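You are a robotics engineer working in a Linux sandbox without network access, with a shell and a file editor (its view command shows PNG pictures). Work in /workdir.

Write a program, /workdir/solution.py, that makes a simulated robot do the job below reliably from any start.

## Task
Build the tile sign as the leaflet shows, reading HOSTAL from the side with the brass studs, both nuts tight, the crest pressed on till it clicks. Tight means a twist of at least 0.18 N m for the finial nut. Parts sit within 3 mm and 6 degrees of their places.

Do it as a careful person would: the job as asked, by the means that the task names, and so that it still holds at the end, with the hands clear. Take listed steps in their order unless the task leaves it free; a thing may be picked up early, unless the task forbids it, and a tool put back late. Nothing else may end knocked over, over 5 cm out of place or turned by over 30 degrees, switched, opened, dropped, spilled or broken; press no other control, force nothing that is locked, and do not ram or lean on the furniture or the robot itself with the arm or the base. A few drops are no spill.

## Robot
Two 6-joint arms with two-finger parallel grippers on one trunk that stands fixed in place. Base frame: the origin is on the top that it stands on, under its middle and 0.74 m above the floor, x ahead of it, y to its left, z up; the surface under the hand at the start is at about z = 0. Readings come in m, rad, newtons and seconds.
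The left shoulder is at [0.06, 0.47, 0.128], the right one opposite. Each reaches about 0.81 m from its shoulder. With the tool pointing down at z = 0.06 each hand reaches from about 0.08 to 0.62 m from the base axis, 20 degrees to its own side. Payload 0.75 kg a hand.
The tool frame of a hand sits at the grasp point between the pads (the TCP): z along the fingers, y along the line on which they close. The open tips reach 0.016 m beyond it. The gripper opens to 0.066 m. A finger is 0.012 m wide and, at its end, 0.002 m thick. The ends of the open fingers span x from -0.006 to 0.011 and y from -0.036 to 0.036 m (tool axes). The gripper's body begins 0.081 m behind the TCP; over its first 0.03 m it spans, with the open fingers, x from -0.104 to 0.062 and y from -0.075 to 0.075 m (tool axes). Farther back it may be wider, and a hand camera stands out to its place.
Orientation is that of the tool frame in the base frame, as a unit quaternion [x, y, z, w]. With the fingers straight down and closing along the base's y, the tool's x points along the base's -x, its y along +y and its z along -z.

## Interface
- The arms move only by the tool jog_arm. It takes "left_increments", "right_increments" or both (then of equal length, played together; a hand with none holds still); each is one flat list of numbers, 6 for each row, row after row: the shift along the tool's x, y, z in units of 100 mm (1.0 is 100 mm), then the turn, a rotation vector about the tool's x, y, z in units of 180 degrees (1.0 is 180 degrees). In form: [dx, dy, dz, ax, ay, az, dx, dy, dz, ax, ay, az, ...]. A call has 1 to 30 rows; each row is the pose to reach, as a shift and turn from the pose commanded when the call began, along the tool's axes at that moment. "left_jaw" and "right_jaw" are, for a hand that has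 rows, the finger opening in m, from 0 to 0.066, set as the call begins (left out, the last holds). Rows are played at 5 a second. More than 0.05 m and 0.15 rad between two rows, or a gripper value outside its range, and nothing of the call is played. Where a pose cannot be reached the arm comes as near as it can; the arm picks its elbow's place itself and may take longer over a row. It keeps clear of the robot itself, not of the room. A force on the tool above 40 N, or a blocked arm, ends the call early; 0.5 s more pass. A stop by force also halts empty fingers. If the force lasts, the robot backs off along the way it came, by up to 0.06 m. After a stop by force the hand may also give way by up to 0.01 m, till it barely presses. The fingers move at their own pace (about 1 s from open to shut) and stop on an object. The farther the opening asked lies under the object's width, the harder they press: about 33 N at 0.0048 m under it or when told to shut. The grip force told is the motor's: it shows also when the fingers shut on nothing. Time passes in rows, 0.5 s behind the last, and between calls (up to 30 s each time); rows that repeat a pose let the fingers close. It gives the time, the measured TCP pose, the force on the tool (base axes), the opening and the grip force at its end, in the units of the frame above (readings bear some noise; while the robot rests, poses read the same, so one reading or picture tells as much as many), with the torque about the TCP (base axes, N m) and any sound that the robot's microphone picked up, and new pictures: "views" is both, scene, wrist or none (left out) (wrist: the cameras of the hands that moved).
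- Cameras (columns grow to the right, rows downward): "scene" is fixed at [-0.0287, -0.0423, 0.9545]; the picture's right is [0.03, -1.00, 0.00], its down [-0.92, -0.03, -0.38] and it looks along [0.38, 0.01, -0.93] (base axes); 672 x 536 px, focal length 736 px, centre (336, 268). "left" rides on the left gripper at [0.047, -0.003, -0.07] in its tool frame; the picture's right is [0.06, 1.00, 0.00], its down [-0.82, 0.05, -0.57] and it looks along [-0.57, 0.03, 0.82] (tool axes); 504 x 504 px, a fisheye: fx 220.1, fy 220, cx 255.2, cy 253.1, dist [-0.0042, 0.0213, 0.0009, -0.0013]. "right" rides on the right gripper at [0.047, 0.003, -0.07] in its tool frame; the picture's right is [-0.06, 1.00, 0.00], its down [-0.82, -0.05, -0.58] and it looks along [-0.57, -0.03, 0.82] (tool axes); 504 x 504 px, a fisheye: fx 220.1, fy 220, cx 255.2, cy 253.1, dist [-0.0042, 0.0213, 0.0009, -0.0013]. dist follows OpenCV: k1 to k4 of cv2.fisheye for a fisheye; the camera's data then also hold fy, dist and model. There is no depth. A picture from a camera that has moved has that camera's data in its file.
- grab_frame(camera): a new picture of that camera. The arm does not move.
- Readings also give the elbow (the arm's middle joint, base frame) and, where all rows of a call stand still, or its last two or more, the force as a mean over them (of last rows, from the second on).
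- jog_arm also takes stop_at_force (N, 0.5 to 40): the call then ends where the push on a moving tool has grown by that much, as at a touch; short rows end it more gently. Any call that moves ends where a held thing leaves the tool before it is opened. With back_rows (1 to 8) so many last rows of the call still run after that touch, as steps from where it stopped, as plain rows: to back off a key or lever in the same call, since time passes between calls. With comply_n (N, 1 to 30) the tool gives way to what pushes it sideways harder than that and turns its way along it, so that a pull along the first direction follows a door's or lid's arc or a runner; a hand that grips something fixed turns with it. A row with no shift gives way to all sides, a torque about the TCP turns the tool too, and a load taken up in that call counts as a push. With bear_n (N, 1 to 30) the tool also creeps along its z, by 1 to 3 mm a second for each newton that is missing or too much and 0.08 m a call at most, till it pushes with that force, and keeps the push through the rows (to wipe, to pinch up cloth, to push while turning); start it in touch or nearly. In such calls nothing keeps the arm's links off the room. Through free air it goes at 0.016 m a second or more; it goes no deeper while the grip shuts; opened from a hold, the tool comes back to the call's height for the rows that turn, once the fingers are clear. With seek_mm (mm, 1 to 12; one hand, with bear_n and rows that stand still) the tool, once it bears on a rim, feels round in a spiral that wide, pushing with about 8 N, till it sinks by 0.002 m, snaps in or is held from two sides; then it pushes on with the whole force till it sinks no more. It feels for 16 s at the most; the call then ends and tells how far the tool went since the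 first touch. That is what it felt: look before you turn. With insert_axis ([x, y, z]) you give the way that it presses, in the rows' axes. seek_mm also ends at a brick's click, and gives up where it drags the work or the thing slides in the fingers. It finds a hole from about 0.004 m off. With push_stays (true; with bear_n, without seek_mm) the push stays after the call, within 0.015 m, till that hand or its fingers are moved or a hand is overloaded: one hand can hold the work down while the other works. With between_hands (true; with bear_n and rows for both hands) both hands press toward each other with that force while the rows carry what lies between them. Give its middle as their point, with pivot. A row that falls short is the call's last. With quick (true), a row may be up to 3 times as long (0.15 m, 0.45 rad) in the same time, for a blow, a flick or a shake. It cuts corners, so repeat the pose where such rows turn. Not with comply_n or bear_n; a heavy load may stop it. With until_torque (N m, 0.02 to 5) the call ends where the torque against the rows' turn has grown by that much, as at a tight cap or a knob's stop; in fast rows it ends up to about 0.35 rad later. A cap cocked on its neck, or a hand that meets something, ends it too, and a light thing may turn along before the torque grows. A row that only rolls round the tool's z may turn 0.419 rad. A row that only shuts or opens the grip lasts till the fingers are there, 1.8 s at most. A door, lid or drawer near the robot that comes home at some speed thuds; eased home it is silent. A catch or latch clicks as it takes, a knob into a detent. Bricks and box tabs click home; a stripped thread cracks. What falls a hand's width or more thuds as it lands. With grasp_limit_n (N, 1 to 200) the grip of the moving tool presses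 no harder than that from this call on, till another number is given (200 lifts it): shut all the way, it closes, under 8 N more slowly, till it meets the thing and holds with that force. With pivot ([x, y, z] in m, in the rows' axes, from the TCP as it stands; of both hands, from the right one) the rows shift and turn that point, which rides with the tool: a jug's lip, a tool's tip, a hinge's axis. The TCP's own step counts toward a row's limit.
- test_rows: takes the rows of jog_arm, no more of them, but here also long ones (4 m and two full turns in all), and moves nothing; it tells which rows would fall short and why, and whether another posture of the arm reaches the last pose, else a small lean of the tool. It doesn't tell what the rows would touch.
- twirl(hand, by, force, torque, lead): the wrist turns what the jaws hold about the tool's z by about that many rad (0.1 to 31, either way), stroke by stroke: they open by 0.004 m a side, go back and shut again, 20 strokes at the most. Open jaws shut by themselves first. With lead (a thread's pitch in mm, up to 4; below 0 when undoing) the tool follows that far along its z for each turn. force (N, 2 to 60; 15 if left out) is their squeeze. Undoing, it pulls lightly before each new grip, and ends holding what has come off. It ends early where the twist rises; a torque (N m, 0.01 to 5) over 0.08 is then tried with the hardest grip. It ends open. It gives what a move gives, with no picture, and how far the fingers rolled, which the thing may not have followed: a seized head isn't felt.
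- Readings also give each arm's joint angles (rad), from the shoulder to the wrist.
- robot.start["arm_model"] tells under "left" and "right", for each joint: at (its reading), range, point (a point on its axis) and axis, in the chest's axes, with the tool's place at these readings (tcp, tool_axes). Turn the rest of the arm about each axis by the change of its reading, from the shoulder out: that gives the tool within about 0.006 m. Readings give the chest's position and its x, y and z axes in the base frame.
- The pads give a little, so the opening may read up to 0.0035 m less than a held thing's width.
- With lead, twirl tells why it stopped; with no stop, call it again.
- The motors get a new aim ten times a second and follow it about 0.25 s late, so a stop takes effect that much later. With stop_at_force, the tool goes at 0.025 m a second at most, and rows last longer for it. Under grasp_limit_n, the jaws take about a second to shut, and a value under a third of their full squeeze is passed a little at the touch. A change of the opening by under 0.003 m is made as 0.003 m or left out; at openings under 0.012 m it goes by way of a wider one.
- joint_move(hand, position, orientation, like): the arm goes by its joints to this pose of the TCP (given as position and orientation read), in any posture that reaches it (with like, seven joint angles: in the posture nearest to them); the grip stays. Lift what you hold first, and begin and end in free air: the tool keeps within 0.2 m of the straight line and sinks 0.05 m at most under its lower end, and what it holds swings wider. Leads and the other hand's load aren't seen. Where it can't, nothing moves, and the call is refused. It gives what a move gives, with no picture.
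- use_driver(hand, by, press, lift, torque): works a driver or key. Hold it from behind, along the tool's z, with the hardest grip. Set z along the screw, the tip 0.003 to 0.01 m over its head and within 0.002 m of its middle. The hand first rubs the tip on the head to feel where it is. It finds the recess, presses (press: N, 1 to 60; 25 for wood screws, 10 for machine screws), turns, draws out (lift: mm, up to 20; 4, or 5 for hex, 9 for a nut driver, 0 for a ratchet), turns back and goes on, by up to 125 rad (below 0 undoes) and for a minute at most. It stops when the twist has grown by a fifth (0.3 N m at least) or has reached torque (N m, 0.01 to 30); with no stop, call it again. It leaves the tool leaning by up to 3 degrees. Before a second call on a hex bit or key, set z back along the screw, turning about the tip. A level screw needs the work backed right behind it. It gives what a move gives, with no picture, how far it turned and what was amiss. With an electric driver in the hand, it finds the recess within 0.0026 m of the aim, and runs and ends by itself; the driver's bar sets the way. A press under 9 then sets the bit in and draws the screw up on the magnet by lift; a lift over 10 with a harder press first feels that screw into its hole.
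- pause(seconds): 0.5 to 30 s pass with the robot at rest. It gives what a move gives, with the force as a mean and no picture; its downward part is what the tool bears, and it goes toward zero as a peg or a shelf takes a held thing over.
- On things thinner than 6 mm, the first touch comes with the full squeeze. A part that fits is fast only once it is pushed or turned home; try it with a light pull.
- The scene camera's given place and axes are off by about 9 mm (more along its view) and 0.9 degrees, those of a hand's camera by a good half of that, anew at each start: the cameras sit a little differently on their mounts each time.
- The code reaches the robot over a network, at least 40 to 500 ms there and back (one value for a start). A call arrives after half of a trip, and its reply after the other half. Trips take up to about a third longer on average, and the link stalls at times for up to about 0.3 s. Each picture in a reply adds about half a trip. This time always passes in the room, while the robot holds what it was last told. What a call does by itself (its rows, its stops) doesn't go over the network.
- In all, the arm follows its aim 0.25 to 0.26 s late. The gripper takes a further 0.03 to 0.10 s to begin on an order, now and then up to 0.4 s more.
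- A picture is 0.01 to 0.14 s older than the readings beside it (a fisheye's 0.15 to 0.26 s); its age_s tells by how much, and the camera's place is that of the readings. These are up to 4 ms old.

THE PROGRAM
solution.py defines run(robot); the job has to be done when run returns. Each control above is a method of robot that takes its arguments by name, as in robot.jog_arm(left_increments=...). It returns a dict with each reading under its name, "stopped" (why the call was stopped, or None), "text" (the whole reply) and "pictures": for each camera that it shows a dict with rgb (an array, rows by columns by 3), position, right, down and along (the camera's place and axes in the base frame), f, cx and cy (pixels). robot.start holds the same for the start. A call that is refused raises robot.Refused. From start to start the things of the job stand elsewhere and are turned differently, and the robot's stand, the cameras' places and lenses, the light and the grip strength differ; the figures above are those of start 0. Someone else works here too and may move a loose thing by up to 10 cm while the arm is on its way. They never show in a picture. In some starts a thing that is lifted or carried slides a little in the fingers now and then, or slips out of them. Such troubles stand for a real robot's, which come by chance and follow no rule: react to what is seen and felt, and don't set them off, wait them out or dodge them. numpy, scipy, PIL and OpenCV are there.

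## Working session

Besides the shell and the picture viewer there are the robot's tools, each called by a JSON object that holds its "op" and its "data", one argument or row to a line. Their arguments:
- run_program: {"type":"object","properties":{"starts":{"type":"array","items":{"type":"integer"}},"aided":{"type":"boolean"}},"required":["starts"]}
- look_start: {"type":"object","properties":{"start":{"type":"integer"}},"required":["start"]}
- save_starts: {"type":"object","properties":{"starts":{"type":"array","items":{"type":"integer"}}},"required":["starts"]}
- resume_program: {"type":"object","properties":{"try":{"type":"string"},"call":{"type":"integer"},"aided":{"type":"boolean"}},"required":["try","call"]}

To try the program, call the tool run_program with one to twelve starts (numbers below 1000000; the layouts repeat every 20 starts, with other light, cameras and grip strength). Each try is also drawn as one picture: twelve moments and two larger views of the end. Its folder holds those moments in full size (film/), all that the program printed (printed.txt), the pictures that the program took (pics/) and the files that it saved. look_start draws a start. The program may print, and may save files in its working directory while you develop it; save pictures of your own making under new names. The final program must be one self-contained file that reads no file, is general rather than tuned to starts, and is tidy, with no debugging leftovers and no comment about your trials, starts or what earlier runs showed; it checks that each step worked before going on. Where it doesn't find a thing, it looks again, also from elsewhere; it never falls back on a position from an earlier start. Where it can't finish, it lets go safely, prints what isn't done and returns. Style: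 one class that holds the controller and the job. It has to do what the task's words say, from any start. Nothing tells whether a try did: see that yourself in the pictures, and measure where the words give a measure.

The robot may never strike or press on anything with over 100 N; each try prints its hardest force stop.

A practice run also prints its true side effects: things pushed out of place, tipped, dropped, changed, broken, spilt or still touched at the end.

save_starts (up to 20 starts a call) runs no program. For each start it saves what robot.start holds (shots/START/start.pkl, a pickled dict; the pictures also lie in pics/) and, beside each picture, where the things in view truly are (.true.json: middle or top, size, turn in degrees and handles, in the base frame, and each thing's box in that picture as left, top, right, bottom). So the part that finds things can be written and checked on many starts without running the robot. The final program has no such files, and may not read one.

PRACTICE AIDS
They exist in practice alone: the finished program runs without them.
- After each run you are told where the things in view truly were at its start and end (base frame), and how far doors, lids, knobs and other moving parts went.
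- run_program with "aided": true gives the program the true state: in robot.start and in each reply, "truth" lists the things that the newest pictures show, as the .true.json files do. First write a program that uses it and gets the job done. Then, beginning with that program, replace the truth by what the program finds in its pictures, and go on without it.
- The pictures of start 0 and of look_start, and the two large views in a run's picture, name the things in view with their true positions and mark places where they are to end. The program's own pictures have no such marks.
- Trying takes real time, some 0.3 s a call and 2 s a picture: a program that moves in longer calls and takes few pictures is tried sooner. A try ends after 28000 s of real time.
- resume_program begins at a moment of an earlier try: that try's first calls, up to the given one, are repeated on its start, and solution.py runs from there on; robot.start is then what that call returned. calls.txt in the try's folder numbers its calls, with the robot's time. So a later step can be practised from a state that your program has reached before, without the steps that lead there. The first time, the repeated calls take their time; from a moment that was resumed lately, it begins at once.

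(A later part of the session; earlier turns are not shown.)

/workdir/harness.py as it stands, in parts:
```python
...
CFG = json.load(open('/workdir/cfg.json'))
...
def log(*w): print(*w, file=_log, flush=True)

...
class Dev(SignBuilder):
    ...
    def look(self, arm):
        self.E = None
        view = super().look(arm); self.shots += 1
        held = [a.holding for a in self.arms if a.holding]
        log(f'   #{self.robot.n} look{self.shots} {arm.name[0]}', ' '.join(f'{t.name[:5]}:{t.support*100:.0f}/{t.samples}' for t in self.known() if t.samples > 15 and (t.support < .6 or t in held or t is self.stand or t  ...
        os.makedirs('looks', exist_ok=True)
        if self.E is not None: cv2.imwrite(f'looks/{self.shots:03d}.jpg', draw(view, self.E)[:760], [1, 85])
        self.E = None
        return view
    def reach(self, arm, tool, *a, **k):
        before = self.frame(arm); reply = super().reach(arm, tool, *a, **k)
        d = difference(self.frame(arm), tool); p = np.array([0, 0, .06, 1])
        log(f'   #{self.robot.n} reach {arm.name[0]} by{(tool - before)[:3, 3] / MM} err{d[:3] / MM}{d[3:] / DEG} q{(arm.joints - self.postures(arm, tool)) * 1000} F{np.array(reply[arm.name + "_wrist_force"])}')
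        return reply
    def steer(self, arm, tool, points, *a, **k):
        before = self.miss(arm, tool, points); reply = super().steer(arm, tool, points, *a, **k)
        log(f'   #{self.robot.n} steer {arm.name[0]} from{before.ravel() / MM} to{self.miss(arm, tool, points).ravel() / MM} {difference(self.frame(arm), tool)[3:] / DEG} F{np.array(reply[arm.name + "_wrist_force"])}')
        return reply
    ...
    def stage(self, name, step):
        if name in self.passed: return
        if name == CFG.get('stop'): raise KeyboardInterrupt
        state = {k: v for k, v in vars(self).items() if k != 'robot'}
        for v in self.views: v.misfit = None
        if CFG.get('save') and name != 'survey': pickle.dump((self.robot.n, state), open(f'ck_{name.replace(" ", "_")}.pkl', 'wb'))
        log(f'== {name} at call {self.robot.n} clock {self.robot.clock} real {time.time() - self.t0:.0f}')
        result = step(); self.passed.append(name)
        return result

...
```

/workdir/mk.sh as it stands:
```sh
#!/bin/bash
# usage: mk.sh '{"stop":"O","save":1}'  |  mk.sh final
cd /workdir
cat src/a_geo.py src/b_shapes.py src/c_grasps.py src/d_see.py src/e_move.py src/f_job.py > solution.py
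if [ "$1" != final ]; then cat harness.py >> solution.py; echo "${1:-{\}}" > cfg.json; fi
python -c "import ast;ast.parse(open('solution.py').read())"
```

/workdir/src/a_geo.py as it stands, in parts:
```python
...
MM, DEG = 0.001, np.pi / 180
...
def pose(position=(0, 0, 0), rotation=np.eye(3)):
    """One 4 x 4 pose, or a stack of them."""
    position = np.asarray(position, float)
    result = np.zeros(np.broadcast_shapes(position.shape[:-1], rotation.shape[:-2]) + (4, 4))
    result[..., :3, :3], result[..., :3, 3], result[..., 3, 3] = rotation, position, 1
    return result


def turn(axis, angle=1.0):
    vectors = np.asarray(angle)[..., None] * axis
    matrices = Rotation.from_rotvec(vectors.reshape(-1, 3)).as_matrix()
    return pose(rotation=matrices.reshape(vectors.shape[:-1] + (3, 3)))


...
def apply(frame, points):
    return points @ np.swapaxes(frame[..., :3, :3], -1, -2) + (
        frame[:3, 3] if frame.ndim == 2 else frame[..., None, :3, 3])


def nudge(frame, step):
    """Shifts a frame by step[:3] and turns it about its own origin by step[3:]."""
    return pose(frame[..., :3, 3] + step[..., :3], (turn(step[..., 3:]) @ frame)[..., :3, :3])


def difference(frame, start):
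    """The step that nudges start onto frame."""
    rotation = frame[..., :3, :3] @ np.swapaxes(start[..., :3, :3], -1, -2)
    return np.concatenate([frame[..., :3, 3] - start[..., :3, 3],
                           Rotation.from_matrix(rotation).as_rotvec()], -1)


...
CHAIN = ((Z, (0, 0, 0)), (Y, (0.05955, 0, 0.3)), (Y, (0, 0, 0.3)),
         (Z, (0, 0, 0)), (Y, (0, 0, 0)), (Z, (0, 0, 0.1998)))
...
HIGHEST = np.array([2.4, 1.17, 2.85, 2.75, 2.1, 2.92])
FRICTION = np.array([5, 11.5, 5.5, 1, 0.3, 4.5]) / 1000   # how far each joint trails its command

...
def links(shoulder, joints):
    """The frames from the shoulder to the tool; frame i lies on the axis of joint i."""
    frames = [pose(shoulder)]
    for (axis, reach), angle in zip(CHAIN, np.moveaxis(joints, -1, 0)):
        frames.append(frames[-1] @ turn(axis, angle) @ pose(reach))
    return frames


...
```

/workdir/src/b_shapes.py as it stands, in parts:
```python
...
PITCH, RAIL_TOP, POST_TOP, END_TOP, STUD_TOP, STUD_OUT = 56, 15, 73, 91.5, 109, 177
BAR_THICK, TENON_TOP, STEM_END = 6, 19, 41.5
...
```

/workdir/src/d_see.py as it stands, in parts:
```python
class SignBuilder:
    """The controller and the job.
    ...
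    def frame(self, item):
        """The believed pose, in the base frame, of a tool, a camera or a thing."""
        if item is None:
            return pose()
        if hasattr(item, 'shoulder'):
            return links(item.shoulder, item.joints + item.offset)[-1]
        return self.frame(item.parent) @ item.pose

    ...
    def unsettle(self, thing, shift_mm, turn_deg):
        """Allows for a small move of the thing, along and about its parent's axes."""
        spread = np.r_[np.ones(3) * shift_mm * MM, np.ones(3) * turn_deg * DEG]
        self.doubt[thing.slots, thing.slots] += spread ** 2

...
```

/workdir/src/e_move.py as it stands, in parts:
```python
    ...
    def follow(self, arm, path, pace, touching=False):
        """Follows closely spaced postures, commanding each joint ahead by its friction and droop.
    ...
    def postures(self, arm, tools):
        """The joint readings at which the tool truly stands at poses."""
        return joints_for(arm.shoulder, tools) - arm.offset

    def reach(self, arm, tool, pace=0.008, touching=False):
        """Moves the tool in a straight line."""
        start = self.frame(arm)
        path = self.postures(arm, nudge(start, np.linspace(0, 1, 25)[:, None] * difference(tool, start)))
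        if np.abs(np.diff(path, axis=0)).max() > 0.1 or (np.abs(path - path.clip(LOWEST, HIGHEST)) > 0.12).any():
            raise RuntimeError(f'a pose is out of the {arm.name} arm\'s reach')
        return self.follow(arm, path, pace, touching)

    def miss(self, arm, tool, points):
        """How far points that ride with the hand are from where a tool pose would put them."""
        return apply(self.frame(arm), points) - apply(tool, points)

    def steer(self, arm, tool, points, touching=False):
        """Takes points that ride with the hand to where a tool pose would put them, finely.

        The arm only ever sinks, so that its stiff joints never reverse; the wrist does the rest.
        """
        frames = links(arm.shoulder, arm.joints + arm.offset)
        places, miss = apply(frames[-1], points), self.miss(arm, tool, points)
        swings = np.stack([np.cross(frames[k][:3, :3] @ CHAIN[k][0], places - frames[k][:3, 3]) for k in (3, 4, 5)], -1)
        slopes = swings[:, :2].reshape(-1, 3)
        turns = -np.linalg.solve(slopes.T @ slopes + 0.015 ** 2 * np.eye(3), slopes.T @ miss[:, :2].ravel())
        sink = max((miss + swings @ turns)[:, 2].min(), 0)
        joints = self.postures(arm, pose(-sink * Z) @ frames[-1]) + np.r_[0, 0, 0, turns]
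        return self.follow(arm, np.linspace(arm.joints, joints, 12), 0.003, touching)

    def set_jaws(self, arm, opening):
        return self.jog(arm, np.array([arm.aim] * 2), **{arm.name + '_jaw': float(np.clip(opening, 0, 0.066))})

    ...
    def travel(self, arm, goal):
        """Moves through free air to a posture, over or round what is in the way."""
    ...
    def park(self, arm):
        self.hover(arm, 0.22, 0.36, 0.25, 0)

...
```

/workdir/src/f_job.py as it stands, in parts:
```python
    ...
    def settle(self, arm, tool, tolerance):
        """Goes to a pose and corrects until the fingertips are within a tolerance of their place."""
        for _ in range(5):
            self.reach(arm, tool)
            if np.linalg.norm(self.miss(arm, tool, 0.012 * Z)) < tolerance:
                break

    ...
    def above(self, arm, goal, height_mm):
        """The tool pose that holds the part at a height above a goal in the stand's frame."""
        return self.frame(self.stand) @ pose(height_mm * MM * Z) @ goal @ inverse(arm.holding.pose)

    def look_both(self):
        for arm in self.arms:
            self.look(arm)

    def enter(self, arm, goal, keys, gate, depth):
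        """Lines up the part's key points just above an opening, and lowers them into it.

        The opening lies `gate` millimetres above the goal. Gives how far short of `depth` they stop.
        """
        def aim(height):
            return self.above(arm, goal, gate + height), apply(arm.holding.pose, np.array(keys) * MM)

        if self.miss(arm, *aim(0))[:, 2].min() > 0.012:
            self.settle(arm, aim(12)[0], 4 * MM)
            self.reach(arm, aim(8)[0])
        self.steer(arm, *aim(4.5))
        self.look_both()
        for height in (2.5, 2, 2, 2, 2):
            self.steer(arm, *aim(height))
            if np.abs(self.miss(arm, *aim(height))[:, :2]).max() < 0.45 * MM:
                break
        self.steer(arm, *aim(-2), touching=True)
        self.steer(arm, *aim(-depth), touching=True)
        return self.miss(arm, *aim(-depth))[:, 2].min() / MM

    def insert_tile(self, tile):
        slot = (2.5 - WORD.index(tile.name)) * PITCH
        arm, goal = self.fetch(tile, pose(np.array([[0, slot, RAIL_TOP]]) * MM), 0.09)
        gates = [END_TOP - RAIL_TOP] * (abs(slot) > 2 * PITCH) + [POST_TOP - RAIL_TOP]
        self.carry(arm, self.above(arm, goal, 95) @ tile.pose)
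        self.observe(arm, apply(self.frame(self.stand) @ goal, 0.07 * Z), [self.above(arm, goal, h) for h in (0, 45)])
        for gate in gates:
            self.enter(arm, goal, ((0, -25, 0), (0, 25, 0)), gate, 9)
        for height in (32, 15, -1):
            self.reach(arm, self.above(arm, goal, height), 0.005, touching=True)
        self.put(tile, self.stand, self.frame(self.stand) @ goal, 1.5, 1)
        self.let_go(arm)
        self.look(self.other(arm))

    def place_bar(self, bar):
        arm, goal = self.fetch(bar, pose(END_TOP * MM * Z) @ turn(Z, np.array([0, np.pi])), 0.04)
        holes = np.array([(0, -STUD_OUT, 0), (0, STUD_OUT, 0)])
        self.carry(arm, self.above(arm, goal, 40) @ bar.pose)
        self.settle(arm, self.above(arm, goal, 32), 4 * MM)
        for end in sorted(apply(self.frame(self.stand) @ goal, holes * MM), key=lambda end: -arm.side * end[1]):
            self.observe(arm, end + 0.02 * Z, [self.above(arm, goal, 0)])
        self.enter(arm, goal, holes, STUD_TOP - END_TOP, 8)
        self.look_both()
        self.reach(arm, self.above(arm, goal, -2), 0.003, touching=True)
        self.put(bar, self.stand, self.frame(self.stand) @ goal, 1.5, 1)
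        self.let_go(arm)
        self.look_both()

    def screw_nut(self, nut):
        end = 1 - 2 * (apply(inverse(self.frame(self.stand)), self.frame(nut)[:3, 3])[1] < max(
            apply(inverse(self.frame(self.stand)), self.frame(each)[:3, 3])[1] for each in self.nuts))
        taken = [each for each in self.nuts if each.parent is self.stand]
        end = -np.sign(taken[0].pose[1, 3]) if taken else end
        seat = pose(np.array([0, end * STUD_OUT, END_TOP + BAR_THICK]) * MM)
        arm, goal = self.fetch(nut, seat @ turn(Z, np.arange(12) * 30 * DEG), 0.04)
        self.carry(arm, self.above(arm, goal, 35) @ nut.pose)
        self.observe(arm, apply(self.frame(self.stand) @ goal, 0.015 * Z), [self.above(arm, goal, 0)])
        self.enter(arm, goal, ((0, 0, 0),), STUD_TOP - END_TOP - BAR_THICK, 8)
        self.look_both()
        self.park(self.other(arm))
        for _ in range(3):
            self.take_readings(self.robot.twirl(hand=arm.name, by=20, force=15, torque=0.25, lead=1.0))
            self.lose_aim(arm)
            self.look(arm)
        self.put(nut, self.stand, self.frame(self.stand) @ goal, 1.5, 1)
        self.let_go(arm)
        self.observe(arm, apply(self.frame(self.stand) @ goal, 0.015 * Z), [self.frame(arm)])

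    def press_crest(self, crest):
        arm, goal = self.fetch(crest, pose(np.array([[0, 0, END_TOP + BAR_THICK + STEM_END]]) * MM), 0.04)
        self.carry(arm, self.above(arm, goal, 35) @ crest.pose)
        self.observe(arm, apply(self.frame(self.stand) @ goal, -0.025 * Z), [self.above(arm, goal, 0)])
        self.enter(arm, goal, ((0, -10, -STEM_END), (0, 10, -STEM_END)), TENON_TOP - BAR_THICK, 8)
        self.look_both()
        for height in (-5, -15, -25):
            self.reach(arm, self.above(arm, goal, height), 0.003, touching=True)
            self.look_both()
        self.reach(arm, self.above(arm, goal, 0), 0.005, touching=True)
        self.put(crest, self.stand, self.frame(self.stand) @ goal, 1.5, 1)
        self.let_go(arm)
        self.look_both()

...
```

```bash
cd /workdir; cat runs/014_start0/log.txt
```

```text
   #2 travel r to[ 218.8 -360.4  248.7] q[ 34. -31. 115.  -0.  97.  34.] droop[0.5 1.4 3.5 1.3 4.  2.7]
   #4 travel l to[350.3 129.8 188.3] q[-50.  18.  72.   0.  91.  40.] droop[-0.5 22.5  5.5  1.7  0.2 -2.6]
j5
[[ 2  4  6  8 10 12 10  8  6  4  2  0  4  0  4  0  4  0  8  0  8  0  8  0]
 [ 0  0  0  0  0  1  1  1  1  0  1  1  3  2  2  2  2  2  3  3  2  3  3  2]
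 [ 1  1  1  0 -1  0  1  1  1  2  1  3  3  3  3  3  3  3  2  3  1  3  2  3]
 [-1  4  5  6 10  9  8  8  8  7 10  7  9  9  9  9 10 10 11 10 12  9  9  8]
 [ 0  2  2  1  1  3  1  1  1  1  1  1 -1  1  1  1  1  1  1 -1 -1 -1 -1 -1]
 [ 0 -3 -6 -7 -9 -6 -2  0  2 -2 -3  2 -6  0 -4  0 -4  0  0  1 -7  4 -1 -1]
 [ 0  0  0  0  0  1  1  1  1  0  1  1  3  2  2  2  2  2  3  3  2  3  3  2]]
j4
[[ 2  4  6  8 10 12 10  8  6  4  2  0  4  0  4  0  4  0  8  0  8  0  8  0]
 [ 0  0  1  1  2  1  1  2  2  1  1  1  1  1  1  2  2  2  2  1  2  3  3  2]
 [ 0  1 -1 -1 -1 -1 -1 -2 -1  0 -1  0  0  0  0 -1 -1  0 -1 -1  0  0  0  0]
 [ 0 -1  3  3  3  3  3  4  3  1  2  1  1  1  1  3  3  2  3  3  2  3  3  2]
 [-2 -2 -4 -6 -2 -2  0  2  4 -2  2  4  0  4  0  4  0  4 -4  4 -4  2 -4  4]
 [ 0  0 -3 -4  1  1  1  1  1  1 -1 -1 -1 -1 -1 -1 -2 -2 -2 -4 -4 -2 -4  0]
 [ 0  0  1  1  2  1  1  2  2  1  1  1  1  1  1  2  2  2  2  1  2  3  3  2]]
j5 long
[[ 4  0  4  0  4  0  8  0  8  0  8  0  2  4  6  8 10 12]
 [ 0  0  0  0  0  1  1  0  0  0  1  1  1  1  1  1  1  1]
 [ 0  0  0  0  0  0  1  1  0  1  1  2  2  2  2  2 -1  0]
 [-1  0  0  0  0  0 -3 -2 -2 -4 -3 -4 -5 -5 -5 -3  0  0]
 [ 0  0  0  0  0 -2 -5 -2 -3 -2 -6 -4 -4 -4 -4 -4 -3 -3]
 [-4  0 -4  0 -4  2  1  1  1  4 -2  6  4  2  0 -5  2  1]
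 [ 0  0  0  0  0  1  1  0  0  0  1  1  1  1  1  1  1  1]]
j1
[[ 2  4  6  8 10 12 14 16 14 12 10  8  6  4  2  0 -2 -4  8 -4  8 -4  8 -4]
 [-2 -4 -5 -7 -7 -8 -6 -8 -6 -4 -2  0  2  4  2  2  3  3 -7  3 -7  4 -5  3]
 [ 0  0 -1  0  2  2  0  1  1  1  0  0  1  1  1  2  2  2  0  1  1  0  3  1]
 [ 0  0  1  1 -2 -3  0  0 -1  0  2  1  0  0  0 -1 -1 -2  1 -1 -1  0 -4  0]
 [ 0  0  0  2  2  2  2  4  4  4  2  2  2  2  2  4  4  2  2  4  2  2  1  2]
 [ 0  0 -1  0  3  3 -1  0  0  0 -1  1  1  1 -3  0  0  2  3  2  2  0  9 -3]
 [ 0  0  3  4  2  2  2  2  3  0  0  0  0  0  2 -1 -1 -1  0 -2  1  0 -2 -1]]
j3
[[  3   6   9  12  15  18  21  24  21  18  15  12   9   6   3   0  -3  -6   9  -6   9  -6   9  -6]
 [  0   0   0  -1  -1  -1  -2  -1  -1  -2  -2  -2  -2  -2  -3  -3  -3  -3  -2  -3  -2  -3  -3  -3]
 [  1   0   0   1   0   1   1   1   0   0   1   0   1   2   2   1   1   1   1   1   1   0   1   1]
 [ -4  -6  -3  -7  -2  -4  -6  -3   1   4   3   4   5   1   1   4   4   1  -5   5 -10   5 -11   3]
 [  0  -2  -1  -1  -1  -1   0  -2  -2   0  -2  -2  -2  -2   1  -1  -1   0  -4  -4  -4  -2  -3  -3]
 [  0  -1   4   4  -3   4   5  -2   0   5   7   6   7  11   6   5   7   8  -1   2   6   5   9   8]
 [  0   3   1   1   0   1   0   0   0  -1   0   0  -1  -1  -1  -1  -1  -2   1   0   1   0   0   0]]
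end          
```

```bash
cd /workdir; sed -i 's/np.array(\[5, 11.5, 5.5, 1, 0.3, 4.5\])/np.array([5, 11.5, 5.5, 2, 2.5, 4.5])/' src/a_geo.py; cat > probe1.py <<'E'
from scipy.optimize import nnls
rng=np.random.default_rng(0)
b.park(b.arms[1]); b.park(b.arms[0])
np.set_printoptions(precision=2)
P=np.array([[0,0,.065]])
R=SignBuilder.reach
def ratchet(arm,tool,signs):
    frames=links(arm.shoulder,arm.joints+arm.offset); p=apply(frames[-1],P)[0]
    ax=np.array([frames[k][:3,:3]@CHAIN[k][0] for k in range(6)])
    J=np.vstack([np.cross(ax,p-np.array([f[:3,3] for f in frames[:6]])).T,ax.T])
    e=np.r_[-b.miss(arm,tool,P)[0],difference(tool,frames[-1])[3:]]
    W=np.array([1,1,.3,.04,.04,.04])
    d=nnls(np.vstack([W[:,None]*J*signs,.01*np.eye(6)]),np.r_[W*e,np.zeros(6)])[0]*signs
    b.follow(arm,np.linspace(arm.joints,arm.joints+d,8),.003)
for name,arm,T in (('L0',b.arms[0],pose((.35,.13,.16))@turn(Y,np.pi)@turn(Z,1.57)),('R30',b.arms[1],pose((.35,.07,.16))@turn(X,.5)@turn(Y,np.pi)@turn(Z,-1.57))):
    b.travel(arm,b.postures(arm,pose(.03*Z)@T))
    res={}
    for rep in range(8):
        for scheme in 'ABCD':
            G=pose(np.r_[rng.normal(size=2)*.004,0])@T
            at=lambda h:pose(h*MM*Z)@G
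            out=[]
            def rec(h): out.append(b.miss(arm,at(h),P)[0]/MM)
            R(b,arm,at(22))
            if scheme=='C':
                q=b.postures(arm,at(0)); signs=np.sign(q-b.postures(arm,at(20))); signs[[0,3,5]]=1,-1,1; signs[2]=1; signs[4]=-1
                F=links(arm.shoulder,q); p=apply(F[-1],P)[0]
                v=[np.cross(F[k][:3,:3]@CHAIN[k][0],p-F[k][:3,3]) for k in (0,3)]
                signs[3]=-np.sign(v[0]@v[1])
                lead=signs*np.array([6,14,20,10,14,10])/1000
                for s in (2,1): b.follow(arm,np.linspace(arm.joints,q-lead*s,12),.008)
                for h in (7,4.5,2,-2): ratchet(arm,at(h),signs); rec(h)
            else:
                R(b,arm,at(12))
                for h in (8,5,2,-2):
                    tool=at(h); here=b.frame(arm); d=difference(tool,here)
                    if scheme=='B' and h<0: d[[0,1,3,4,5]]=0
                    if scheme=='D' and h<8:
                        d[3:]=0; d[:2]=-.6*b.miss(arm,tool,P)[0,:2]
                    R(b,arm,nudge(here,d),.003); rec(h)
            res.setdefault(scheme,[]).append(out)
    for k,v in res.items():
        v=np.array(v); log(name,k,'xy rms',np.sqrt((v[:,:,:2]**2).mean((0,2))),'z rms',np.sqrt((v[:,:,2]**2).mean(0)),'last change',np.sqrt(((v[:,3,:2]-v[:,2,:2])**2).mean()).round(2))
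    b.park(arm)
E
./mk.sh '{"probe":"probe1.py"}'
```

```text
(no output)
```

{"op": "run_program", "data": {
  "starts": [0]
}}

```text
start 0: the program ran to its end; ended at 752 s after 408 calls; force stops 0; side effects: none; picture: runs/015_start0/film.png
truly, at the start (base frame, m): sign stand middle [0.356, -0.013, 0.067], turned -90.0 degrees; blue letter tile middle [0.355, 0.327, 0.05], turned -90.0 degrees; yellow letter tile middle [0.407, -0.268, 0.05], turned -90.0 degrees; green letter tile middle [0.357, -0.353, 0.05], turned -90.0 degrees; orange letter tile middle [0.305, 0.242, 0.05], turned -90.0 degrees; red letter tile middle [0.405, 0.242, 0.05], turned -90.0 degrees; purple letter tile middle [0.307, -0.268, 0.05], turned -90.0 degrees; top bar middle [0.246, -0.014, 0.032], turned -90.0 degrees; finial nut middle [0.479, -0.019, 0.027], turned 121.0 degrees; finial nut middle [0.253, -0.342, 0.027], turned 8.0 degrees; flower crest middle [0.452, 0.073, 0.022], turned -149.0 degrees; beige work board middle [0.351, -0.013, 0.013], turned -90.0 degrees; tile sign leaflet middle [0.642, -0.049, 0.133], turned -88.0 degrees
truly, at the end (base frame, m): sign stand middle [0.356, -0.013, 0.067], turned -90.0 degrees; blue letter tile middle [0.355, 0.327, 0.05], turned -90.0 degrees; yellow letter tile middle [0.407, -0.268, 0.05], turned -90.0 degrees; green letter tile middle [0.357, -0.353, 0.05], turned -90.0 degrees; orange letter tile middle [0.305, 0.242, 0.05], turned -90.0 degrees; red letter tile middle [0.405, 0.242, 0.05], turned -90.0 degrees; purple letter tile middle [0.307, -0.268, 0.05], turned -90.0 degrees; top bar middle [0.246, -0.014, 0.032], turned -90.0 degrees; finial nut middle [0.479, -0.019, 0.027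], turned 121.0 degrees; finial nut middle [0.253, -0.342, 0.027], turned 8.0 degrees; flower crest middle [0.452, 0.073, 0.022], turned -149.0 degrees
calls 408 looks 0 real 208
```

```bash
cd /workdir; grep -v travel runs/015_start0/log.txt
```

```text
L0 A xy rms [0.62 1.07 0.99 1.08] z rms [0.65 0.73 1.08 1.7 ] last change 1.91
L0 B xy rms [0.55 0.62 0.85 0.78] z rms [1.03 0.93 1.15 1.02] last change 0.51
L0 C xy rms [0.61 0.65 0.6  0.57] z rms [1.39 0.86 0.83 0.88] last change 0.83
L0 D xy rms [0.86 0.68 0.5  0.49] z rms [1.4  1.36 1.13 1.05] last change 0.53
R30 A xy rms [1.44 1.14 1.3  1.  ] z rms [2.75 2.54 2.33 1.77] last change 1.78
R30 B xy rms [0.84 1.06 0.93 0.97] z rms [1.63 2.02 2.44 1.75] last change 0.65
R30 C xy rms [0.71 0.47 0.81 0.52] z rms [2.27 1.35 2.23 1.54] last change 1.03
R30 D xy rms [0.84 0.61 0.79 0.85] z rms [3.16 1.62 1.2  1.74] last change 1.0
end          
```

```bash
cd /workdir; python - <<'E'
s=open('src/e_move.py').read()
a=s.index("    def steer(self"); b=s.index("    def set_jaws(self")
s=s[:a]+'''    def creep(self, arm, tool, points, touching=False):
        """Sinks to a tool pose's height, taking up only a part of the points' sideways miss.

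        Whole corrections would reverse the stiff joints and overshoot.
        """
        here, miss = self.frame(arm), self.miss(arm, tool, points)
        spokes = apply(here, points - points.mean(0))
        twist = np.cross(spokes, miss)[:, 2].sum() / ((spokes ** 2).sum() + 0.04 ** 2)
        step = np.r_[0.6 * miss[:, :2].mean(0), miss[:, 2].min(), 0, 0, 0.6 * twist]
        return self.reach(arm, nudge(here, -step), 0.003, touching)

'''+s[b:]
open('src/e_move.py','w').write(s)
s=open('harness.py').read()
s=s.replace('''    def steer(self, arm, tool, points, *a, **k):
        before = self.miss(arm, tool, points); reply = super().steer(arm, tool, points, *a, **k)
        log(f'   #{self.robot.n} steer {arm.name[0]} from{before.ravel() / MM} to''','''    quiet = False
    def creep(self, arm, tool, points, *a, **k):
        self.quiet = True
        try: reply = super().creep(arm, tool, points, *a, **k)
        finally: self.quiet = False
        log(f'   #{self.robot.n} creep {arm.name[0]} to''')
s=s.replace("        log(f'   #{self.robot.n} reach","        if not self.quiet: log(f'   #{self.robot.n} reach")
s=s.replace(" q{(arm.joints - self.postures(arm, tool)) * 1000}","")
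s=s.replace("        if name == CFG.get('stop'): raise KeyboardInterrupt\n","")
s=s.replace("        log(f'== {name} at","        if name == CFG.get('stop'): raise KeyboardInterrupt\n        log(f'== {name} at")
s=s.replace("if t.samples > 15 and (","if t.samples > 15 and t is not self.leaflet and (")
open('harness.py','w').write(s)
s=open('src/f_job.py').read()
a=s.index("    def enter(self"); b=s.index("    def insert_tile(self")
s=s[:a]+'''    def enter(self, arm, goal, keys, gate, depth=9):
        """Lines up the part's key points over an opening `gate` millimetres above its goal, and eases them in."""
        for attempt in range(8):
            aside = pose(np.r_[self.random.normal(size=2), 0] * 0.15 * MM * attempt)

            def aim(height):
                return self.above(arm, aside @ goal, gate + height), apply(arm.holding.pose, np.array(keys) * MM)

            self.settle(arm, aim(13)[0], 4 * MM)
            self.reach(arm, aim(9)[0])
            self.creep(arm, *aim(6))
            self.look_both()
            for height in (4, 2, -3, -depth):
                self.creep(arm, *aim(height), touching=height < 0)
            self.unsettle(arm.holding, (0.5, 0.2, 0.5), (0.2, 1, 0.2))
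            self.look_both()
            if self.miss(arm, *aim(0))[:, 2].max() < (4.5 - depth) * MM:
                return
        raise RuntimeError(f'the {arm.holding.name} would not go in')

'''+s[b:]
s=s.replace("gate, 9)","gate)").replace("STUD_TOP - END_TOP, 8)\n        self.look_both()","STUD_TOP - END_TOP)")
s=s.replace("""        self.enter(arm, goal, ((0, 0, 0),), STUD_TOP - END_TOP - BAR_THICK, 8)
        self.look_both()
""","""        self.enter(arm, goal, ((0, 0, 0),), STUD_TOP - END_TOP - BAR_THICK, 3)
""")
s=s.replace("TENON_TOP - BAR_THICK, 8)\n        self.look_both()","TENON_TOP - BAR_THICK, 7)")
open('src/f_job.py','w').write(s)
E
cat > show.sh <<'E'
#!/bin/bash
# show.sh run from [to]  : log from stage 'from' up to stage 'to'
sed -n "/^== $2/,/^== ${3:-zzz}/p" /workdir/runs/$1/log.txt | sed 's/  */ /g; s/\[ /[/g; s/ \]/]/g' | cut -c1-${W:-170}
E
chmod +x show.sh; ./mk.sh '{"save":1}'
```

```text
(no output)
```

{"op": "run_program", "data": {
  "starts": [0]
}}

```text
start 0: the program ran to its end; ended at 571 s after 318 calls; force stops 0; side effects: ts board is still touched; picture: runs/016_start0/film.png
truly, at the start (base frame, m): sign stand middle [0.356, -0.013, 0.067], turned -90.0 degrees; blue letter tile middle [0.355, 0.327, 0.05], turned -90.0 degrees; yellow letter tile middle [0.407, -0.268, 0.05], turned -90.0 degrees; green letter tile middle [0.357, -0.353, 0.05], turned -90.0 degrees; orange letter tile middle [0.305, 0.242, 0.05], turned -90.0 degrees; red letter tile middle [0.405, 0.242, 0.05], turned -90.0 degrees; purple letter tile middle [0.307, -0.268, 0.05], turned -90.0 degrees; top bar middle [0.246, -0.014, 0.032], turned -90.0 degrees; finial nut middle [0.479, -0.019, 0.027], turned 121.0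 degrees; finial nut middle [0.253, -0.342, 0.027], turned 8.0 degrees; flower crest middle [0.452, 0.073, 0.022], turned -149.0 degrees; beige work board middle [0.351, -0.013, 0.013], turned -90.0 degrees; tile sign leaflet middle [0.642, -0.049, 0.133], turned -88.0 degrees
truly, at the end (base frame, m): sign stand middle [0.356, -0.013, 0.067], turned -90.0 degrees; blue letter tile middle [0.356, 0.127, 0.066], turned -90.0 degrees; yellow letter tile middle [0.356, 0.071, 0.066], turned -89.0 degrees; green letter tile middle [0.356, 0.014, 0.066], turned -89.0 degrees; orange letter tile middle [0.357, -0.042, 0.066], turned -90.0 degrees; red letter tile middle [0.357, -0.097, 0.066], turned -90.0 degrees; purple letter tile middle [0.357, -0.154, 0.066], turned -89.0 degrees; top bar middle [0.356, -0.014, 0.114], turned -90.0 degrees; finial nut middle [0.277, 0.052, 0.027], turned 130.0 degrees; finial nut middle [0.253, -0.342, 0.027], turned 8.0 degrees; flower crest middle [0.452, 0.073, 0.022], turned -149.0 degrees; beige work board middle [0.351, -0.013, 0.013], turned -90.0 degrees; tile sign leaflet middle [0.642, -0.049, 0.133], turned -88.0 degrees
^^^^^^^^^^^^^^^^^^^^^^^^^^^^
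  File "solution.py", line 1219, in fetch
    self.take(arm, thing, first.grasp)
    ~~~~~~~~~^^^^^^^^^^^^^^^^^^^^^^^^^
  File "solution.py", line 1169, in take
    raise RuntimeError(f'the fingers missed the {thing.name}')
RuntimeError: the fingers missed the first nut

calls 318 looks 93 real 345
```

```bash
cd /workdir; grep -E '^==' runs/016_start0/log.txt; W=400 ./show.sh 016_start0 'first nut' 'second nut'
```

```text
== survey at call 0 clock 0 real 0
== H at call 26 clock 38.3 real 32
== O at call 65 clock 112.0 real 76
== S at call 100 clock 175.8 real 108
== T at call 132 clock 236.4 real 146
== A at call 166 clock 306.6 real 186
== L at call 202 clock 372.7 real 223
== bar at call 245 clock 444.1 real 273
== first nut at call 289 clock 513.8 real 318
== first nut at call 289 clock 513.8 real 318
 plan first nut r:start:29 r:board:30 l:board:0 l:goal:0
 #290 travel l to[218.8 361. 251.8] q[-34. -31. 115. -1. 94. -37.] droop[5.4 1.7 9.7 -2.3 -1.6 2.5]
 #291 jaws r 44.0 -> 43.6 0.1N
 #292 travel r to[474.8 -48.9 87.8] q[39. 39. 64. 25. 59. -65.] droop[1. 25.1 9.2 -3. -2.5 2.5]
 #293 look88 r stand:58/213 T:54/24 first:89/91
 #294 reach r by[-2.3 12.8 -30.6] err[0. -0.5 0.9][-0. -0. 0.1] F[-3.8 -2.7 0.7]
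 #295 look89 r stand:68/125 first:84/99
 #296 reach r by[-0.7 11.4 -20.4] err[-0.6 -0.9 0.3][-0.3 -0.1 0.2] F[-5. -3. -0.4]
 #297 reach r by[0.5 3.8 -5.5] err[-0.1 0.4 -0.3][0. 0. -0.3] F[-3.5 -2.5 0.9]
 #298 jaws r 0.0 -> 24.9 32.8N
 #299 reach r by[0. 0. 40.] err[-1.9 -0.5 -6.1][-0.5 0.7 0.5] F[-0.7 0. -2.4]
 plan first nut r:start:29 r:board:30 l:board:0 l:goal:0
 #301 travel r to[220.9 -24.9 73.1] q[61. 17. 104. 32. 42. -72.] droop[3.1 20.6 8.3 -7.9 4.6 2.8]
 #302 look90 r stand:97/221 first:64/75 first nut@[-129.5 -7.7 39.6][2.3 -1.2 81.]
 #303 reach r by[1.4 -2.3 -28.7] err[2.5 1. 2.3][0.3 0.1 -0.2] F[0.1 -0.2 -0.4]
 #304 reach r by[-2.5 -1. -2.3] err[-0.4 -0.2 -1.4][0.1 -0.3 -0.] F[1.1 0.1 1.5]
 #305 reach r by[0.4 0.2 -6.6] err[-0.9 -0.7 0.1][-0.3 0.2 0.1] F[-0.4 -0.5 0.]
 #306 reach r by[0.9 0.7 -6.1] err[0.6 1. 1.7][0. 0. -0.2] F[-0.9 -0.9 2.6]
 #307 jaws r 42.9 -> 42.9 0.1N
 #308 reach r by[9.7 -24.4 48.3] err[-0.2 0.2 0.7][0.4 -0. -0.] F[1.2 2.4 -0.7]
 #309 look91 r stand:99/220 first:81/89
 plan first nut l:start:1 l:goal:0
 #310 travel r to[217.9 -360. 254.5] q[35. -31. 114. -2. 94. 35.] droop[-1.5 0.6 5.2 3.1 2.9 -2.1]
 #311 jaws l 44.0 -> 44.0 0.0N
 #312 travel l to[217.4 -24.8 74.2] q[-72. 37. 62. -1. 80. -12.] droop[-2.1 15.7 22.7 -3.4 -10. 1.]
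 #313 look92 l stand:96/342 first:0/84
 #314 reach l by[4.6 -0.9 -14.7] err[2.7 -0.7 0.5][0.1 -0.3 0.] F[0.2 -1.9 2.7]
 #315 look93 l stand:98/314 first:0/90
 #316 reach l by[-2.7 1.2 -22.5] err[-0.8 -0.1 1.2][-0.2 0.1 -0.1] F[1. -1.3 1.5]
 #317 reach l by[0.8 0.3 -7.2] err[-0.2 0.2 0.3][-0.2 -0.2 -0.1] F[-0.3 -0.8 1.2]
 #318 jaws l 0.0 -> 0.0 25.6N
Traceback (most recent call last):
 File "solution.py", line 1420, in run
 try: exec(open('/workdir/' + CFG['probe']).read(), {**globals(), 'b': b}) if CFG.get('probe') else b.build()
 ~~~~~~~^^
 File "solution.py", line 1323, in build
 self.stage(part.name, lambda: install(part))
 ~~~~~~~~~~^^^^^^^^^^^^^^^^^^^^^^^^^^^^^^^^^^
 File "solution.py", line 1407, in stage
 result = step(); self.passed.append(name)
 File "solution.py", line 1323, in <lambda>
 self.stage(part.name, lambda: install(part))
 ~~~~~~~^^^^^^
 File "solution.py", line 1292, in screw_nut
 arm, goal = self.fetch(nut, seat @ turn(Z, np.arange(12) * 30 * DEG), 0.04)
 ~~~~~~~~~~^^^^^^^^^^^^^^^^^^^^^^^^^^^^^^^^^^^^^^^^^^^^^^^^^^^^^
 File "solution.py", line 1219, in fetch
 self.take(arm, thing, first.grasp)
 ~~~~~~~~~^^^^^^^^^^^^^^^^^^^^^^^^^
 File "solution.py", line 1169, in take
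 raise RuntimeError(f'the fingers missed the {thing.name}')
RuntimeError: the fingers missed the first nut

end bar@[-0. -0.5 91.2][-1.5 0. 179.8] H@[-0.8 140.4 15.4][0.1 1. -0.1] O@[1.2 85.2 14.9][0.2 -0.6 -0.3] S@[0.6 27.8 15.][0.3 -0.5 0.6] T@[1.2 -28.3 14.9][0.2 -0.3 -0.1] A@[-0.1 -83.9 15.2][-0. 0.5 -0.3] L@[-0.1 -140.5 15.1][0.1 0.3 0.3] crest@[93.1 92.7 8.5][-97.7 54.4 86.2] first nut@[-127.2 -10.9 -0.8][1. -0.7 87.] second nut@[-103.8 -328. -0.3][-2.2 -1. 160.8]
```

```bash
cd /workdir; ls; wc -l src/*.py harness.py mk.sh; cat mk.sh; cat harness.py
```

```text
ba.py
ba0.pkl
ba2.py
cams0.pkl
cams14.pkl
cfg.json
devlib.py
eng.py
geo.py
harness.py
mk.sh
paints.pkl
pics
probe1.py
runs
shapes.py
sheet.py
shots
show.sh
solution.py
src
start0
t1.py
t10.py
t11.py
t12.py
t13.py
t14.py
t15.py
t16.py
t2.py
t3.py
t4.py
t5.py
t6.py
t7.py
t8.py
t9.py
v
zoom.py
  145 src/a_geo.py
  265 src/b_shapes.py
   52 src/c_grasps.py
  432 src/d_see.py
  235 src/e_move.py
  203 src/f_job.py
   92 harness.py
    6 mk.sh
 1430 total
#!/bin/bash
# usage: mk.sh '{"stop":"O","save":1}'  |  mk.sh final
cd /workdir
cat src/a_geo.py src/b_shapes.py src/c_grasps.py src/d_see.py src/e_move.py src/f_job.py > solution.py
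if [ "$1" != final ]; then cat harness.py >> solution.py; echo "${1:-{\}}" > cfg.json; fi
python -c "import ast;ast.parse(open('solution.py').read())"


# ======================================================================== development harness
import pickle, sys, time, json, glob, os, traceback
exec(open('/workdir/devlib.py').read())
np.set_printoptions(suppress=True, precision=1, linewidth=200)
CFG = json.load(open('/workdir/cfg.json'))
_log = open('log.txt', 'w')
def log(*w): print(*w, file=_log, flush=True)

class Counting:
    def __init__(self, robot, n=0):
        self._r, self.n, self.start, self.Refused, self.clock = robot, n, robot.start, robot.Refused, 0
    def __getattr__(self, name):
        def call(**kw):
            self.n += 1
            try: r = getattr(self._r, name)(**kw)
            except self.Refused as e:
                log('   REFUSED', name, e); raise
            self.clock = r.get('clock', self.clock); self.last = r
            extra = r['text'] if name == 'twirl' or 'bear_n' in kw or r['stopped'] or 'sound' in r['text'] or 'heard' in r['text'] else ''
            keys = {k: v for k, v in r.items() if not k.startswith(('left_', 'right_', 'chest', 'pictures', 'text', 'clock', 'taken', 'truth', 'left joints', 'right joints')) and v}
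            if extra or keys: log(f'   #{self.n}', name, keys, '|', ' / '.join(l for l in extra.splitlines() if not l.startswith(('left_', 'right_', 'chest', 'clock'))))
            return r
        return call

class Dev(SignBuilder):
    shots = 0
    def note(self, *w): log('      find', *w)
    def judge(self, E): self.E = E; SignBuilder.judge(E)
    def rel(self, thing):
        if self.stand.pose is None or thing.pose is None: return ''
        d = difference(inverse(self.frame(self.stand)) @ self.frame(thing), pose())
        return f'{thing.name}@{d[:3] / MM}{d[3:] / DEG}'
    def look(self, arm):
        self.E = None
        view = super().look(arm); self.shots += 1
        held = [a.holding for a in self.arms if a.holding]
        log(f'   #{self.robot.n} look{self.shots} {arm.name[0]}', ' '.join(f'{t.name[:5]}:{t.support*100:.0f}/{t.samples}' for t in self.known() if t.samples > 15 and t is not self.leaflet and (t.support < .6 or t in held or t is self.stand or t is getattr(self, 'focus', None))), *map(self.rel, held))
        os.makedirs('looks', exist_ok=True)
        if self.E is not None: cv2.imwrite(f'looks/{self.shots:03d}.jpg', draw(view, self.E)[:760], [1, 85])
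        self.E = None
        return view
    def reach(self, arm, tool, *a, **k):
        before = self.frame(arm); reply = super().reach(arm, tool, *a, **k)
        d = difference(self.frame(arm), tool); p = np.array([0, 0, .06, 1])
        if not self.quiet: log(f'   #{self.robot.n} reach {arm.name[0]} by{(tool - before)[:3, 3] / MM} err{d[:3] / MM}{d[3:] / DEG} F{np.array(reply[arm.name + "_wrist_force"])}')
        return reply
    quiet = False
    def creep(self, arm, tool, points, *a, **k):
        self.quiet = True
        try: reply = super().creep(arm, tool, points, *a, **k)
        finally: self.quiet = False
        log(f'   #{self.robot.n} creep {arm.name[0]} to{self.miss(arm, tool, points).ravel() / MM} {difference(self.frame(arm), tool)[3:] / DEG} F{np.array(reply[arm.name + "_wrist_force"])}')
        return reply
    def travel(self, arm, goal):
        reply = super().travel(arm, goal)
        log(f'   #{self.robot.n} travel {arm.name[0]} to{self.frame(arm)[:3, 3] / MM} q{np.round(goal / DEG)} droop{arm.droop * 1000}')
        return reply
    def set_jaws(self, arm, opening):
        reply = super().set_jaws(arm, opening)
        log(f'   #{self.robot.n} jaws {arm.name[0]} {opening / MM:.1f} -> {arm.opening / MM:.1f} {reply[arm.name + "_grip_force"]}N')
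        return reply
    def plan(self, thing, *a):
        P = super().plan(thing, *a); self.focus = thing
        log('  plan', thing.name, ' '.join(f"{h.arm.name[0]}:{h.kind}:{np.degrees(np.arccos(np.clip(-(h.frame@h.grasp.pose)[2,2],-1,1))):.0f}" for h in P))
        return P
    def stage(self, name, step):
        if name in self.passed: return
        state = {k: v for k, v in vars(self).items() if k != 'robot'}
        for v in self.views: v.misfit = None
        if CFG.get('save') and name != 'survey': pickle.dump((self.robot.n, state), open(f'ck_{name.replace(" ", "_")}.pkl', 'wb'))
        if name == CFG.get('stop'): raise KeyboardInterrupt
        log(f'== {name} at call {self.robot.n} clock {self.robot.clock} real {time.time() - self.t0:.0f}')
        result = step(); self.passed.append(name)
        return result

def run(robot):
    if CFG.get('resume'):
        n, state = pickle.load(open('/workdir/runs/' + CFG['resume'], 'rb'))
        b = Dev.__new__(Dev); vars(b).update(state); b.robot = Counting(robot, n)
        for t in b.things:
            make = dict(bar=bar_grasps, crest=crest_grasps).get(t.name, nut_grasps if 'nut' in t.name else tile_grasps if t.name in WORD else tuple)
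            t.grasps = make()
    else:
        b = Dev(Counting(robot)); b.passed = []
    b.t0 = time.time()
    try: exec(open('/workdir/' + CFG['probe']).read(), {**globals(), 'b': b}) if CFG.get('probe') else b.build()
    except KeyboardInterrupt: pass
    except Exception: log(traceback.format_exc()); print(traceback.format_exc()[-300:])
    log('end', *[b.rel(t) for t in b.things[3:]])
    print('calls', b.robot.n, 'looks', b.shots, 'real', round(time.time() - b.t0))
```

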